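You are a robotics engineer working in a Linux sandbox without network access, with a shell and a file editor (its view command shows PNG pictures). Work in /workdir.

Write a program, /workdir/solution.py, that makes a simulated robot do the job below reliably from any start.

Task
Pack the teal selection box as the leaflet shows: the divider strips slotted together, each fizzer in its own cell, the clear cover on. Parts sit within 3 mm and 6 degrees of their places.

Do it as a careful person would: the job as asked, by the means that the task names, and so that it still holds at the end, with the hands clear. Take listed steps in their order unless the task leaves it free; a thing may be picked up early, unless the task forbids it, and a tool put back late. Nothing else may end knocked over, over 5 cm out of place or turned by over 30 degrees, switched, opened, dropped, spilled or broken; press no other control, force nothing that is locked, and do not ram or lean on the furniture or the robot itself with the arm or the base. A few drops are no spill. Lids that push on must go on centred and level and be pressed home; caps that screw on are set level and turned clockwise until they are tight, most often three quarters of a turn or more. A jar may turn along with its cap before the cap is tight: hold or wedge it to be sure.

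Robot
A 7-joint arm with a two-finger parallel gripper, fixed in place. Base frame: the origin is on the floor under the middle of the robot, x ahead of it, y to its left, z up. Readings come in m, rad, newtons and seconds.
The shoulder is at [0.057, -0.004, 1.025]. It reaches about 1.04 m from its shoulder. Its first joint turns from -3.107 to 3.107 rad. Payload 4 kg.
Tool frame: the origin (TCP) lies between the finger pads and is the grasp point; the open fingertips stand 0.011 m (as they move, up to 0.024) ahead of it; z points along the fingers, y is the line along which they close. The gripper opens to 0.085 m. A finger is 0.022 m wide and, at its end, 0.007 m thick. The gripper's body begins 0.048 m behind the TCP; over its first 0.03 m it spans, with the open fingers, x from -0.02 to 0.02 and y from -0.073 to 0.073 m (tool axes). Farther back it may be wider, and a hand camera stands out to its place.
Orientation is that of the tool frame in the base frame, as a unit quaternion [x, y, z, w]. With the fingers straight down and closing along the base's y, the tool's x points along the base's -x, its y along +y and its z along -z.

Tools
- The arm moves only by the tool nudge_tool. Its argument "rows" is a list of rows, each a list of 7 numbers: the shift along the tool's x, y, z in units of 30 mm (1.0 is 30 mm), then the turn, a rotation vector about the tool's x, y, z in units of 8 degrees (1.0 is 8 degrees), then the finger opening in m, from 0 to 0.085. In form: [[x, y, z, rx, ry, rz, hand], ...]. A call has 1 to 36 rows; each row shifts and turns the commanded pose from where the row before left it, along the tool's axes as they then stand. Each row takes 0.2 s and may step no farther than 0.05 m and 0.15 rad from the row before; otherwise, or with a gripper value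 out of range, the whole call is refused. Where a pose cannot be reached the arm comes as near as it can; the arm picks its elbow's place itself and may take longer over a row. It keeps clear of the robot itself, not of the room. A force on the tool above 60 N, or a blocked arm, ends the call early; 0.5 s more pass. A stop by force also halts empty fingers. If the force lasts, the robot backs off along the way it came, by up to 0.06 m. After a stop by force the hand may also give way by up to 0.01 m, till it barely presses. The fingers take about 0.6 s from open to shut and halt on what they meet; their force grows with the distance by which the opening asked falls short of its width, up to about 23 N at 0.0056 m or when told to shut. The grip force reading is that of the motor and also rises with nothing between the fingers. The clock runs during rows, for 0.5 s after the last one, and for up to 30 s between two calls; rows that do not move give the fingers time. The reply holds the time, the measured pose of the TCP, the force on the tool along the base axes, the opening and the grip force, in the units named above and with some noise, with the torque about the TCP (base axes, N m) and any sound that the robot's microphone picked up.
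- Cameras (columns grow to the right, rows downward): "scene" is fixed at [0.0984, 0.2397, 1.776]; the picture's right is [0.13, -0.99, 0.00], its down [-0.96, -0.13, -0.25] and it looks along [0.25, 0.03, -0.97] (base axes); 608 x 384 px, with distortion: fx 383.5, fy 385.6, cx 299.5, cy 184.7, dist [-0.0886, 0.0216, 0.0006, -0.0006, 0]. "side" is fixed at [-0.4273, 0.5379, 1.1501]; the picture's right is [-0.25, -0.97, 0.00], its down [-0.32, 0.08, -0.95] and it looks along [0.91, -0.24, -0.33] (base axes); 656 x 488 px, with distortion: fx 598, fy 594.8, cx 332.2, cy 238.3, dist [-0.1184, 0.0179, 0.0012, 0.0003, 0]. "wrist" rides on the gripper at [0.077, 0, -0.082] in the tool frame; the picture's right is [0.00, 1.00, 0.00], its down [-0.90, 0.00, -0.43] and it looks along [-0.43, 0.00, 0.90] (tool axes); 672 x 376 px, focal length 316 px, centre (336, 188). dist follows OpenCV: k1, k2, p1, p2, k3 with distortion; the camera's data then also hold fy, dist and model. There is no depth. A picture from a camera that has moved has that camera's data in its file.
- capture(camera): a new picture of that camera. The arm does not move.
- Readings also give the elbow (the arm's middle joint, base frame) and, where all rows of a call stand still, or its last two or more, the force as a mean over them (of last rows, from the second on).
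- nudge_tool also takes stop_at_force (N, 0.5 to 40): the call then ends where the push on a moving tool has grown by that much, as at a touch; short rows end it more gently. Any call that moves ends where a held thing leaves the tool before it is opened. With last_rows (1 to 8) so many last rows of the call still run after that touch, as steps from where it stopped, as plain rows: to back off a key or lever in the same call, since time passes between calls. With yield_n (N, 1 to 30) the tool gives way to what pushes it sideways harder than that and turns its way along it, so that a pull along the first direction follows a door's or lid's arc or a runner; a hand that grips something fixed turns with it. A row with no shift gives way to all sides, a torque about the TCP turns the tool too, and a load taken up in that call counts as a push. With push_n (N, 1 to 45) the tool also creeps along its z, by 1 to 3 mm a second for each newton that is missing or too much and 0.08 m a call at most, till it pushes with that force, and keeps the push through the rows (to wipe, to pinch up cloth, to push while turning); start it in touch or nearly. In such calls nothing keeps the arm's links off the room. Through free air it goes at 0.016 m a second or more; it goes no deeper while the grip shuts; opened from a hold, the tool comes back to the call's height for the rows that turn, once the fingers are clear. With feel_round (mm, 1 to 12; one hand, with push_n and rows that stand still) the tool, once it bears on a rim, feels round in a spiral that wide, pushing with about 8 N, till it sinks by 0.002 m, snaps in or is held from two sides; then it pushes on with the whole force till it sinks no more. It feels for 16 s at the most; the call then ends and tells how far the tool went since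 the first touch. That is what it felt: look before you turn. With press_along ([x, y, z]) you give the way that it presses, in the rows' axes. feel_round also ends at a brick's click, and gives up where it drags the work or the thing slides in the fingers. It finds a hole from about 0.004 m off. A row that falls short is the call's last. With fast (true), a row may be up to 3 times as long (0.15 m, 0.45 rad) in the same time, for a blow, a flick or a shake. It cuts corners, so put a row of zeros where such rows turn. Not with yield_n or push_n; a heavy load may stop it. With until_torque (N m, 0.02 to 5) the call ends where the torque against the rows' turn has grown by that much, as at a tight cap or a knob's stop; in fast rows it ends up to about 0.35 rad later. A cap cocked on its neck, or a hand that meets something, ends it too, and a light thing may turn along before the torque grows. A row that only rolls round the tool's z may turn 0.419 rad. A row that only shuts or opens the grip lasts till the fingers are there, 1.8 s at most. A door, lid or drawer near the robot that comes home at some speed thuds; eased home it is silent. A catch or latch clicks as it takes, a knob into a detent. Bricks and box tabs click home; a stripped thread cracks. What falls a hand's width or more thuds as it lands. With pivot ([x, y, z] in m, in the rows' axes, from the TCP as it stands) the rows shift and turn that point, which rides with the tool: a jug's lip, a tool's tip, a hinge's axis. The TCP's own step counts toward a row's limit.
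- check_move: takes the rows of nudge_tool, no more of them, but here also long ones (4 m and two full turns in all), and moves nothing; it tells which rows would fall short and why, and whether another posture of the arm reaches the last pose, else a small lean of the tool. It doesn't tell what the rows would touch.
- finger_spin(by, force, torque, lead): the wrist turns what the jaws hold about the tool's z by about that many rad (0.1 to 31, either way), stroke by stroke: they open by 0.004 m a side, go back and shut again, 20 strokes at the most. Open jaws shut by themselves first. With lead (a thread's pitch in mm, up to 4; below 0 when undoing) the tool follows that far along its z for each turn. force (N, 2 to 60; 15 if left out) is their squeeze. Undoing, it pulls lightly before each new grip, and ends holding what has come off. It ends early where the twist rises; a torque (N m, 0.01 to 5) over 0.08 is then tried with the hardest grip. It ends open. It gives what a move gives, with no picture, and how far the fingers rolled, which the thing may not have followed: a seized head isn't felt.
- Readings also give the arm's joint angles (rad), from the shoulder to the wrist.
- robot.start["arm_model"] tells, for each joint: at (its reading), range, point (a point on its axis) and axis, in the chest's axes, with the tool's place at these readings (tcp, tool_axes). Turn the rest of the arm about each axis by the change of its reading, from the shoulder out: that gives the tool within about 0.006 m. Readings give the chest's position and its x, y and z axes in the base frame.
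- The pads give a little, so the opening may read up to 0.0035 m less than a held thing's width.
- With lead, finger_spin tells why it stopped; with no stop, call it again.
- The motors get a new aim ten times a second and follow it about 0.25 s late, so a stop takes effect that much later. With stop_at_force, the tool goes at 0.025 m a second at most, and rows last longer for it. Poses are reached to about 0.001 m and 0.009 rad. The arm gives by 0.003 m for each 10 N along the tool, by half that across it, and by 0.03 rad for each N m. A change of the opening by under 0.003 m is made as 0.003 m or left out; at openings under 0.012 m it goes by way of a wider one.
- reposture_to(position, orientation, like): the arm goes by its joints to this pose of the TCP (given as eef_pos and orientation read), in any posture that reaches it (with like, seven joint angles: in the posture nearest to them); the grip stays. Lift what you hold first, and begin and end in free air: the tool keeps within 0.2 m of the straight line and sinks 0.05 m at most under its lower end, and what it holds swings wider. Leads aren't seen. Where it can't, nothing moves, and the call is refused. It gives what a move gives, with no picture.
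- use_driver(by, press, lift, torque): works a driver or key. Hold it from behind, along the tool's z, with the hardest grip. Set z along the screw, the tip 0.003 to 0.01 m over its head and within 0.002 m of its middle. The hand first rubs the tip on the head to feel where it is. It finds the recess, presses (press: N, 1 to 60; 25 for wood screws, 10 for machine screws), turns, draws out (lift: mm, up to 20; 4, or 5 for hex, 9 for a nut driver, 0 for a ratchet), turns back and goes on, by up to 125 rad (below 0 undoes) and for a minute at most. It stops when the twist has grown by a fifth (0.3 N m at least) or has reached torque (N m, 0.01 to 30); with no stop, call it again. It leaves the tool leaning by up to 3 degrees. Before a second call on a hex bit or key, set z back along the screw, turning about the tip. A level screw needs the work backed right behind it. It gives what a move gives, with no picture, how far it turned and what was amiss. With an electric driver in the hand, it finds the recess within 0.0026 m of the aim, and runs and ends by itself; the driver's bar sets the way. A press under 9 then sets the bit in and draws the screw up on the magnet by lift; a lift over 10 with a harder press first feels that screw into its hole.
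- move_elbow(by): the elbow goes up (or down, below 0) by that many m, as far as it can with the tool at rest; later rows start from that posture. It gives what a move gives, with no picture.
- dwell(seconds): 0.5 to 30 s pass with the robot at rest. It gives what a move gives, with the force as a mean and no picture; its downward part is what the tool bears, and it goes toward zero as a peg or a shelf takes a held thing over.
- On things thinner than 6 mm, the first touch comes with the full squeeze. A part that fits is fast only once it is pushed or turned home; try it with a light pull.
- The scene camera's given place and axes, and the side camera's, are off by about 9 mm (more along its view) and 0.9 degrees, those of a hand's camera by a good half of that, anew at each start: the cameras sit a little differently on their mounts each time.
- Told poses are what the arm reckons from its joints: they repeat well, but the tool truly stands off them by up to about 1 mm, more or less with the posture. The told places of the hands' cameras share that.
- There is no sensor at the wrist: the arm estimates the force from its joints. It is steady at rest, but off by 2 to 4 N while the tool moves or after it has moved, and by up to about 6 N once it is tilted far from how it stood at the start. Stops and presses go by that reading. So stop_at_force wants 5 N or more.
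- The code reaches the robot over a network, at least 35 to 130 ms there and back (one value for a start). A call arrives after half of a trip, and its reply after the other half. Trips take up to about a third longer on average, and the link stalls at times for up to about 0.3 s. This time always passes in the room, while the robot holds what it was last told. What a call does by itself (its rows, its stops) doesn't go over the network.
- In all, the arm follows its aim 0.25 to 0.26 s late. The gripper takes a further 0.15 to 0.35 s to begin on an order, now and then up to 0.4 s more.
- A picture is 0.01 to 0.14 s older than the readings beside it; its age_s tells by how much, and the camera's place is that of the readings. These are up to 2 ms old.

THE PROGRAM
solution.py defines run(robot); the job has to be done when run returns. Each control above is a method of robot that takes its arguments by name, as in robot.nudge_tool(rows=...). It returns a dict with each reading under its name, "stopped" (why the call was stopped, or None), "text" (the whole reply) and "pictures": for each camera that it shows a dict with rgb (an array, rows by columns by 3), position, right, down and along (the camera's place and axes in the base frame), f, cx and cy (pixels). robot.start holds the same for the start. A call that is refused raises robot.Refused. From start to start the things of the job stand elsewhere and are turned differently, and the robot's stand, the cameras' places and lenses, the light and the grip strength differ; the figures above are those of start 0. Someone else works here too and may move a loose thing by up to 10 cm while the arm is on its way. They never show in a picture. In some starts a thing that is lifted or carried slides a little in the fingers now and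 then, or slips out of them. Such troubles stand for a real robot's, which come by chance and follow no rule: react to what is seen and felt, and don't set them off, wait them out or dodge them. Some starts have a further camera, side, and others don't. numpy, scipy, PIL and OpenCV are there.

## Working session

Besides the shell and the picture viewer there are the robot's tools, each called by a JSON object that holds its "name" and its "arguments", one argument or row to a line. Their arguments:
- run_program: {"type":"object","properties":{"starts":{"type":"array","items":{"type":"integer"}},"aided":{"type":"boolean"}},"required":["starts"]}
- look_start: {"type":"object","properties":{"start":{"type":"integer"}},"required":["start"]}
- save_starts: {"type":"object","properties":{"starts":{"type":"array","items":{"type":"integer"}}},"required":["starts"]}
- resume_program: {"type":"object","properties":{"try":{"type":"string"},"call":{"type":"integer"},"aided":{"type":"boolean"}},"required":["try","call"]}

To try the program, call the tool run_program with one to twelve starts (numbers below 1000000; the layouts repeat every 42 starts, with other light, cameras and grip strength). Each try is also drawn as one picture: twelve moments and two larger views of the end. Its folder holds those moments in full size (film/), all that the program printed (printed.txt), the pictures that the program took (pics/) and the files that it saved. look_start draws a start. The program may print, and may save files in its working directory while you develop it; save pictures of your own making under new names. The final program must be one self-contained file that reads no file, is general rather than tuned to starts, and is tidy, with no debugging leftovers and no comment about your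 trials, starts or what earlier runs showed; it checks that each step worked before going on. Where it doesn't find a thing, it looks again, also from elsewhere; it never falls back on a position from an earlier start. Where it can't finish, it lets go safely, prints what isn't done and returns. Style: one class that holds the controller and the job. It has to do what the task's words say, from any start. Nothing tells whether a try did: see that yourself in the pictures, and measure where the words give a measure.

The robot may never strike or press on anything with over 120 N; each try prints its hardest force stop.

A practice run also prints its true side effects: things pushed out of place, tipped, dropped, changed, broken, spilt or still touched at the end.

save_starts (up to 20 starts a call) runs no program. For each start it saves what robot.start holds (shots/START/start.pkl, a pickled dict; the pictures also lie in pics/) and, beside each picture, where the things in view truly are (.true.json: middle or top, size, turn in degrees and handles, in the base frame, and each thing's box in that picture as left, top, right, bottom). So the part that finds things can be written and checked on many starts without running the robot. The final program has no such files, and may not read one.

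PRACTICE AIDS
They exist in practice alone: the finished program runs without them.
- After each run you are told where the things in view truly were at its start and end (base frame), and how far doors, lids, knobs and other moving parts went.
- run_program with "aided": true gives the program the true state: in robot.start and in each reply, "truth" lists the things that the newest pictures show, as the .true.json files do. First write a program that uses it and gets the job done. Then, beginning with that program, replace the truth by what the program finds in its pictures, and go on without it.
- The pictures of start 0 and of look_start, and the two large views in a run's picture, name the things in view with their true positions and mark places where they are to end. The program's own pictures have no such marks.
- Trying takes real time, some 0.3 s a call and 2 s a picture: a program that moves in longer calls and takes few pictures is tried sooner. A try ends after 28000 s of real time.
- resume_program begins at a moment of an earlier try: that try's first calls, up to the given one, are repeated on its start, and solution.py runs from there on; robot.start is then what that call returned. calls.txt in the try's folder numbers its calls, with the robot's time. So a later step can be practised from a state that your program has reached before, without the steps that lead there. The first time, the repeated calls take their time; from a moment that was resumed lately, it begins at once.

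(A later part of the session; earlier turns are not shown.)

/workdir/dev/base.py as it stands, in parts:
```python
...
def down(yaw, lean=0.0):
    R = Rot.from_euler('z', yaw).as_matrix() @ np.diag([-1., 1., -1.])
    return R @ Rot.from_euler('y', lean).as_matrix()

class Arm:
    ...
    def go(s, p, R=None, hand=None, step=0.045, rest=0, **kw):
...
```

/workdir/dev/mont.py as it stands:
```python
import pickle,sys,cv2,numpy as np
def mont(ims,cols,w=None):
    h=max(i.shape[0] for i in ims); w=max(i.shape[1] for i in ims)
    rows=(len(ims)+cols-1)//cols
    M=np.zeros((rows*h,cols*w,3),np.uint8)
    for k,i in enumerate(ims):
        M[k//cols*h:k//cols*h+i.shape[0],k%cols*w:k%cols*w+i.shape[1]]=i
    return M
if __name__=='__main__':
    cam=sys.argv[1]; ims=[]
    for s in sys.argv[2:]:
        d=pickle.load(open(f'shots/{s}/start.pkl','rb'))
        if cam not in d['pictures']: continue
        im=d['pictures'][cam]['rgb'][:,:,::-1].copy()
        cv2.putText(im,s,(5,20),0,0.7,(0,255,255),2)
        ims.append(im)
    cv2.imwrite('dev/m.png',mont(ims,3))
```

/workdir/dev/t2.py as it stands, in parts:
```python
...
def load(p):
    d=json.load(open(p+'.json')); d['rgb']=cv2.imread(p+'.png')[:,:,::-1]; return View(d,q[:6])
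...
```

{"name": "run_program", "arguments": {
  "starts": [0]
}}

```text
start 0: the program ran to its end; ended at 36 s after 37 calls; force stops 0; side effects: none; picture: runs/008_start0/film.png
truly, at the start (base frame, m): selection box middle [0.465, 0.358, 0.754], turned -44.0 degrees; long divider strip middle [0.64, 0.084, 0.758], turned -46.0 degrees; selection box cover middle [0.697, 0.138, 0.774], turned -46.0 degrees; short divider strip middle [0.581, 0.112, 0.758], turned -46.0 degrees; short divider strip middle [0.665, 0.024, 0.758], turned -46.0 degrees; short divider strip middle [0.607, 0.052, 0.758], turned -46.0 degrees; heart fizzer middle [0.25, 0.479, 0.763], turned -51.0 degrees; star fizzer middle [0.388, 0.497, 0.763], turned 32.0 degrees; egg fizzer middle [0.186, 0.436, 0.754], turned 125.0 degrees; round fizzer middle [0.167, 0.556, 0.763], turned -99.0 degrees; clover fizzer middle [0.315, 0.533, 0.763], turned -51.0 degrees; flower fizzer middle [0.263, 0.576, 0.763], turned 74.0 degrees; square fizzer middle [0.327, 0.603, 0.76], turned -49.0 degrees; hexagon fizzer middle [0.248, 0.646, 0.763], turned 147.0 degrees; strip and cover board middle [0.669, 0.111, 0.748], turned -46.0 degrees
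truly, at the end (base frame, m): selection box middle [0.465, 0.358, 0.754], turned -44.0 degrees; long divider strip middle [0.64, 0.084, 0.758], turned -46.0 degrees; selection box cover middle [0.697, 0.138, 0.774], turned -46.0 degrees; short divider strip middle [0.581, 0.112, 0.758], turned -46.0 degrees; short divider strip middle [0.665, 0.024, 0.758], turned -46.0 degrees; short divider strip middle [0.607, 0.052, 0.758], turned -46.0 degrees; heart fizzer middle [0.25, 0.479, 0.763], turned -51.0 degrees; star fizzer middle [0.388, 0.497, 0.763], turned 32.0 degrees; egg fizzer middle [0.186, 0.436, 0.754], turned 125.0 degrees; round fizzer middle [0.167, 0.556, 0.763], turned -99.0 degrees; clover fizzer middle [0.315, 0.533, 0.763], turned -51.0 degrees; flower fizzer middle [0.263, 0.576, 0.763], turned 74.0 degrees; square fizzer middle [0.327, 0.603, 0.76], turned -49.0 degrees; hexagon fizzer middle [0.248, 0.646, 0.763], turned 147.0 degrees; leaflet middle [0.63, 0.475, 0.873], turned -45.0 degrees; fizzer board middle [0.263, 0.53, 0.744], turned -51.0 degrees
0.248, 0.951, 1.461] 10.0
y-.2 [-0.5  0.8  0. ] [0. 0. 0.] [2.2, 1.5, 0.2] [0.511, 0.689, -0.312, 1.538, 0.248, 0.951, 1.461] 10.7
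y-.2 [-0.4  0.8  0. ] [0. 0. 0.] [2.2, 1.6, 0.2] [0.511, 0.689, -0.312, 1.538, 0.248, 0.951, 1.461] 11.5
rz+.1 [-0.5  0.8  0. ] [0. 0. 0.] [2.2, 1.5, 0.2] [0.511, 0.689, -0.312, 1.538, 0.248, 0.951, 1.461] 12.2
rz+.1 [-0.4  0.8  0.1] [ 0.   -0.    0.36] [0.2, 0.7, 0.8] [0.513, 0.689, -0.311, 1.538, 0.246, 0.951, 1.454] 13.0
rz+.1 [-0.4  0.8  0. ] [ 0.   -0.    0.36] [0.1, 0.8, 0.8] [0.513, 0.689, -0.311, 1.538, 0.246, 0.951, 1.452] 13.8
rz+.1 [-0.4  0.8  0. ] [ 0.   -0.    0.36] [0.2, 0.8, 0.9] [0.513, 0.689, -0.311, 1.538, 0.246, 0.951, 1.452] 14.5
rz+.1 [-0.5  0.8  0.1] [ 0.   -0.    0.36] [0.2, 0.8, 0.8] [0.513, 0.689, -0.311, 1.538, 0.246, 0.951, 1.452] 15.3
rz+.1 [-0.4  0.8  0. ] [ 0.   -0.    0.36] [0.0, 0.8, 0.8] [0.513, 0.689, -0.311, 1.538, 0.246, 0.951, 1.452] 16.0
0 [-0.4  0.8  0. ] [ 0.   -0.    0.36] [0.0, 0.8, 0.8] [0.513, 0.689, -0.311, 1.538, 0.246, 0.951, 1.452] 16.8
0 [-0.4  0.8  0. ] [ 0.   -0.    0.36] [0.1, 0.7, 0.7] [0.513, 0.689, -0.311, 1.538, 0.246, 0.951, 1.452] 17.5
z+2 [-0.4  0.8  2.2] [ 0.   -0.    0.36] [0.9, 2.1, 2.1] [0.513, 0.693, -0.311, 1.541, 0.248, 0.946, 1.452] 18.3
z+2 [-0.6  1.   3.2] [ 0.   -0.    0.36] [1.6, 1.3, 1.5] [0.515, 0.695, -0.311, 1.543, 0.248, 0.942, 1.45] 19.0
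z+2 [-0.3  0.8  5.6] [ 0.   -0.    0.36] [0.2, -0.4, 0.6] [0.515, 0.698, -0.309, 1.545, 0.25, 0.937, 1.45] 19.8
z+2 [-0.5  0.5  7.4] [ 0.   -0.    0.36] [0.9, 0.7, 1.3] [0.515, 0.7, -0.309, 1.546, 0.25, 0.932, 1.449] 20.5
z+2 [-0.3  0.7  9.6] [ 0.11 -0.04  0.36] [1.2, 1.5, 2.7] [0.515, 0.703, -0.307, 1.55, 0.251, 0.927, 1.449] 21.2
z+2 [-0.4  0.5 11.8] [ 0.11 -0.04  0.36] [-1.1, 0.1, 0.3] [0.515, 0.707, -0.307, 1.552, 0.253, 0.922, 1.447] 22.0
z+5 slow [-0.4  0.8 16.9] [ 0.11 -0.04  0.36] [-0.1, -0.5, 2.4] [0.517, 0.714, -0.305, 1.555, 0.257, 0.911, 1.443] 23.5
z+5 slow [-0.2  0.7 21.6] [ 0.11 -0.04  0.36] [0.8, 1.1, 2.5] [0.518, 0.721, -0.304, 1.56, 0.258, 0.899, 1.442] 25.1
z+5 slow [-0.3  0.6 26.4] [ 0.   -0.    0.36] [0.5, 0.4, 2.7] [0.518, 0.728, -0.302, 1.566, 0.262, 0.887, 1.44] 26.6
0 [-0.2  0.7 26.4] [ 0.   -0.    0.36] [0.6, 0.4, 2.6] [0.518, 0.728, -0.302, 1.566, 0.262, 0.887, 1.44] 27.6
0 [-0.2  0.7 26.3] [ 0.   -0.    0.36] [0.6, 0.5, 2.6] [0.518, 0.728, -0.302, 1.566, 0.262, 0.887, 1.44] 28.5
dwell [-0.3  0.6 26.4] [ 0.   -0.    0.36] [0.5, 0.5, 2.7] [0.518, 0.728, -0.302, 1.566, 0.262, 0.887, 1.44] 30.1
```

```bash
cd /workdir; head -10 runs/008_start0/printed.txt; python3 - <<'E'
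import sys,glob,json; sys.path.insert(0,'/workdir/dev')
from vis import *
from mont import mont
ims=[]
fs=sorted(glob.glob('runs/008_start0/pics/*side.png'))[1:]
for f in fs:
    d=json.load(open(f[:-4]+'.json')); im=cv2.imread(f)
    u=np.array(d['right']); z=np.array([0,0,1.]); res=0.0006
    X,Y=np.meshgrid(np.arange(-.17,.17,res),np.arange(.36,-.05,-res))
    P=np.array([0.45,0.33,0.86])+X[...,None]*u+Y[...,None]*z
    Q=(P.reshape(-1,3)-d['position'])@np.array([d['right'],d['down'],d['along']]).T
    K=np.array([[d['f'],0,d['cx']],[0,d['fy'],d['cy']],[0,0,1]])
    px=cv2.projectPoints(Q,np.zeros(3),np.zeros(3),K,np.array(d['dist']))[0].reshape(*X.shape,2).astype(np.float32)
    o=cv2.remap(im,px[...,0],px[...,1],cv2.INTER_CUBIC)
    for x in np.arange(-.15,.16,.05): k=int((x+.17)/res); cv2.line(o,(k,0),(k,o.shape[0]),(0,200,200),1)
    for y in np.arange(0,.36,.05): k=int((.36-y)/res); cv2.line(o,(0,k),(o.shape[1],k),(0,200,200),1)
    ims.append(o)
cv2.imwrite('dev/m.png',mont(ims,3))
E
```

```text
y+.2 [-0.5  0.8  0. ] [0. 0. 0.] [2.3, 1.4, 0.1] [0.511, 0.689, -0.312, 1.538, 0.248, 0.951, 1.461] 4.8
y+.2 [-0.5  0.8  0.1] [0. 0. 0.] [2.2, 1.5, 0.2] [0.511, 0.689, -0.312, 1.538, 0.248, 0.951, 1.461] 5.5
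y+.2 [-0.5  0.8  0. ] [0. 0. 0.] [2.2, 1.4, 0.3] [0.511, 0.689, -0.312, 1.538, 0.248, 0.951, 1.461] 6.3
y+.2 [-0.5  0.8  0. ] [0. 0. 0.] [2.2, 1.5, 0.3] [0.511, 0.689, -0.312, 1.538, 0.248, 0.951, 1.461] 7.0
y+.2 [-0.4  0.8  0. ] [0. 0. 0.] [2.3, 1.4, 0.1] [0.511, 0.689, -0.312, 1.538, 0.248, 0.951, 1.461] 7.8
y+.2 [-0.5  0.8  0. ] [0. 0. 0.] [2.4, 1.4, 0.2] [0.511, 0.689, -0.312, 1.538, 0.248, 0.951, 1.461] 8.5
y-.2 [-0.5  0.8  0. ] [0. 0. 0.] [2.2, 1.6, 0.2] [0.511, 0.689, -0.312, 1.538, 0.248, 0.951, 1.461] 9.2
y-.2 [-0.5  0.8  0. ] [0. 0. 0.] [2.2, 1.6, 0.1] [0.511, 0.689, -0.312, 1.538, 0.248, 0.951, 1.461] 10.0
y-.2 [-0.5  0.8  0. ] [0. 0. 0.] [2.2, 1.5, 0.2] [0.511, 0.689, -0.312, 1.538, 0.248, 0.951, 1.461] 10.7
y-.2 [-0.4  0.8  0. ] [0. 0. 0.] [2.2, 1.6, 0.2] [0.511, 0.689, -0.312, 1.538, 0.248, 0.951, 1.461] 11.5
```

View /workdir/dev/m.png

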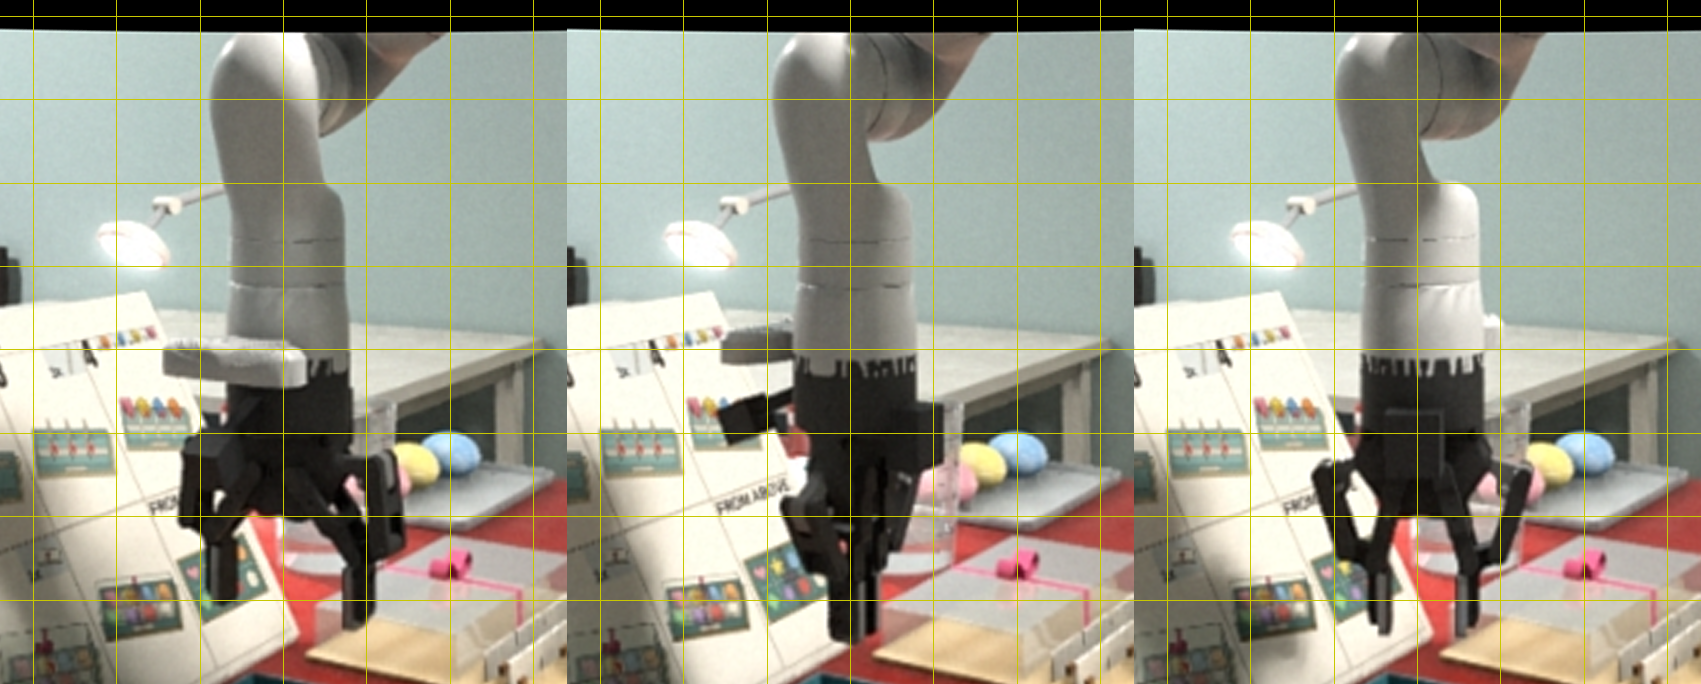

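```bash
cd /workdir; cat dev/base.py > solution.py; cat >> solution.py <<'E'

def run(robot):
    a = Arm(robot)
    D=np.radians
    a.go([0.45,0.33,1.0], down(D(-45)))
    a.go([0.45,0.33,0.86], down(D(-45)),rest=2)
    p0=a.tp; R0=a.tR; H=0.085
    def st(): return np.r_[R0.T@(a.p-p0)*1e3,Rot.from_matrix(R0.T@a.R).as_rotvec(degrees=True)]
    def row(x=0,y=0,z=0,rz=0): return [x/30,y/30,z/30,0,0,rz/8,H]
    def n(rows,**k):
        a.r=robot.nudge_tool(rows=rows,**k); return st()
    np.set_printoptions(precision=2,suppress=True,linewidth=220)
    print(st())
    o=np.array([n([row(y=s)]) for s in [0.3]*10+[-0.3]*10]); print('y',o[:,1],'\n x',o[:,0])
    o=np.array([n([row(rz=s)]) for s in [0.15]*8+[-0.15]*8]); print('rz',o[:,5])
    rng=np.random.default_rng(0)
    for name in('direct','updown','slow'):
        o=[]; c=np.zeros(3)
        for k in range(10):
            t=rng.uniform(-1,1,3)*[1.5,1.5,0.6]*(k<9); d=t-c; c=t
            if name=='direct': s=n([row(x=d[0],y=d[1],rz=d[2])])
            if name=='updown': s=n([row(x=d[0],y=d[1],z=-10,rz=d[2]),row(z=5),row(z=5)])
            if name=='slow': s=n([row(x=d[0]+3,y=d[1]+3,rz=d[2]+1.5),row(),row(x=-2,y=-2,rz=-1),row(x=-.7,y=-.7,rz=-.3),row(x=-.3,y=-.3,rz=-.2),row(),row()])
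            o.append(s-[t[0],t[1],0,0,0,t[2]])
        print(name,np.mean(o,0),np.std(o,0))
E
```

```text
(no output)
```

{"name": "run_program", "arguments": {
  "starts": [0]
}}

```text
start 0: the program ran to its end; ended at 69 s after 68 calls; force stops 0; side effects: none; picture: runs/009_start0/film.png
truly, at the start (base frame, m): selection box middle [0.465, 0.358, 0.754], turned -44.0 degrees; long divider strip middle [0.64, 0.084, 0.758], turned -46.0 degrees; selection box cover middle [0.697, 0.138, 0.774], turned -46.0 degrees; short divider strip middle [0.581, 0.112, 0.758], turned -46.0 degrees; short divider strip middle [0.665, 0.024, 0.758], turned -46.0 degrees; short divider strip middle [0.607, 0.052, 0.758], turned -46.0 degrees; heart fizzer middle [0.25, 0.479, 0.763], turned -51.0 degrees; star fizzer middle [0.388, 0.497, 0.763], turned 32.0 degrees; egg fizzer middle [0.186, 0.436, 0.754], turned 125.0 degrees; round fizzer middle [0.167, 0.556, 0.763], turned -99.0 degrees; clover fizzer middle [0.315, 0.533, 0.763], turned -51.0 degrees; flower fizzer middle [0.263, 0.576, 0.763], turned 74.0 degrees; square fizzer middle [0.327, 0.603, 0.76], turned -49.0 degrees; hexagon fizzer middle [0.248, 0.646, 0.763], turned 147.0 degrees; strip and cover board middle [0.669, 0.111, 0.748], turned -46.0 degrees
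truly, at the end (base frame, m): selection box middle [0.465, 0.358, 0.754], turned -44.0 degrees; long divider strip middle [0.64, 0.084, 0.758], turned -46.0 degrees; selection box cover middle [0.697, 0.138, 0.774], turned -46.0 degrees; short divider strip middle [0.581, 0.112, 0.758], turned -46.0 degrees; short divider strip middle [0.665, 0.024, 0.758], turned -46.0 degrees; short divider strip middle [0.607, 0.052, 0.758], turned -46.0 degrees; heart fizzer middle [0.25, 0.479, 0.763], turned -51.0 degrees; star fizzer middle [0.388, 0.497, 0.763], turned 32.0 degrees; egg fizzer middle [0.186, 0.436, 0.754], turned 125.0 degrees; round fizzer middle [0.167, 0.556, 0.763], turned -99.0 degrees; clover fizzer middle [0.315, 0.533, 0.763], turned -51.0 degrees; flower fizzer middle [0.263, 0.576, 0.763], turned 74.0 degrees; square fizzer middle [0.327, 0.603, 0.76], turned -49.0 degrees; hexagon fizzer middle [0.248, 0.646, 0.763], turned 147.0 degrees; leaflet middle [0.63, 0.475, 0.873], turned -45.0 degrees; fizzer board middle [0.263, 0.53, 0.744], turned -51.0 degrees
[ 0.99 -0.57 -1.   -0.02  0.26 -0.33]
y [-0.35  0.57  0.64  0.64  0.57  1.2   1.27  1.27  2.9   2.83  2.9   2.9   1.98  1.2   1.27  1.2   0.49  0.49 -0.21 -0.14] 
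 x [0.92 0.28 0.35 0.35 0.28 0.35 0.14 0.14 0.78 0.71 0.64 0.64 1.13 0.35 0.42 0.49 1.06 1.06 0.21 0.28]
rz [0.18 0.18 0.18 0.18 0.54 0.54 0.54 1.16 1.16 0.54 0.54 0.54 0.03 0.03 0.03 0.03]
direct [ 0.58 -0.35 -0.63 -0.    0.24 -0.29] [0.31 0.2  0.26 0.05 0.03 0.1 ]
updown [ 0.6  -0.35 -0.41  0.03  0.23 -0.31] [0.16 0.19 0.21 0.07 0.03 0.15]
slow [ 1.02 -0.71 -0.59 -0.04  0.3  -0.2 ] [0.28 0.31 0.29 0.09 0.11 0.18]
```

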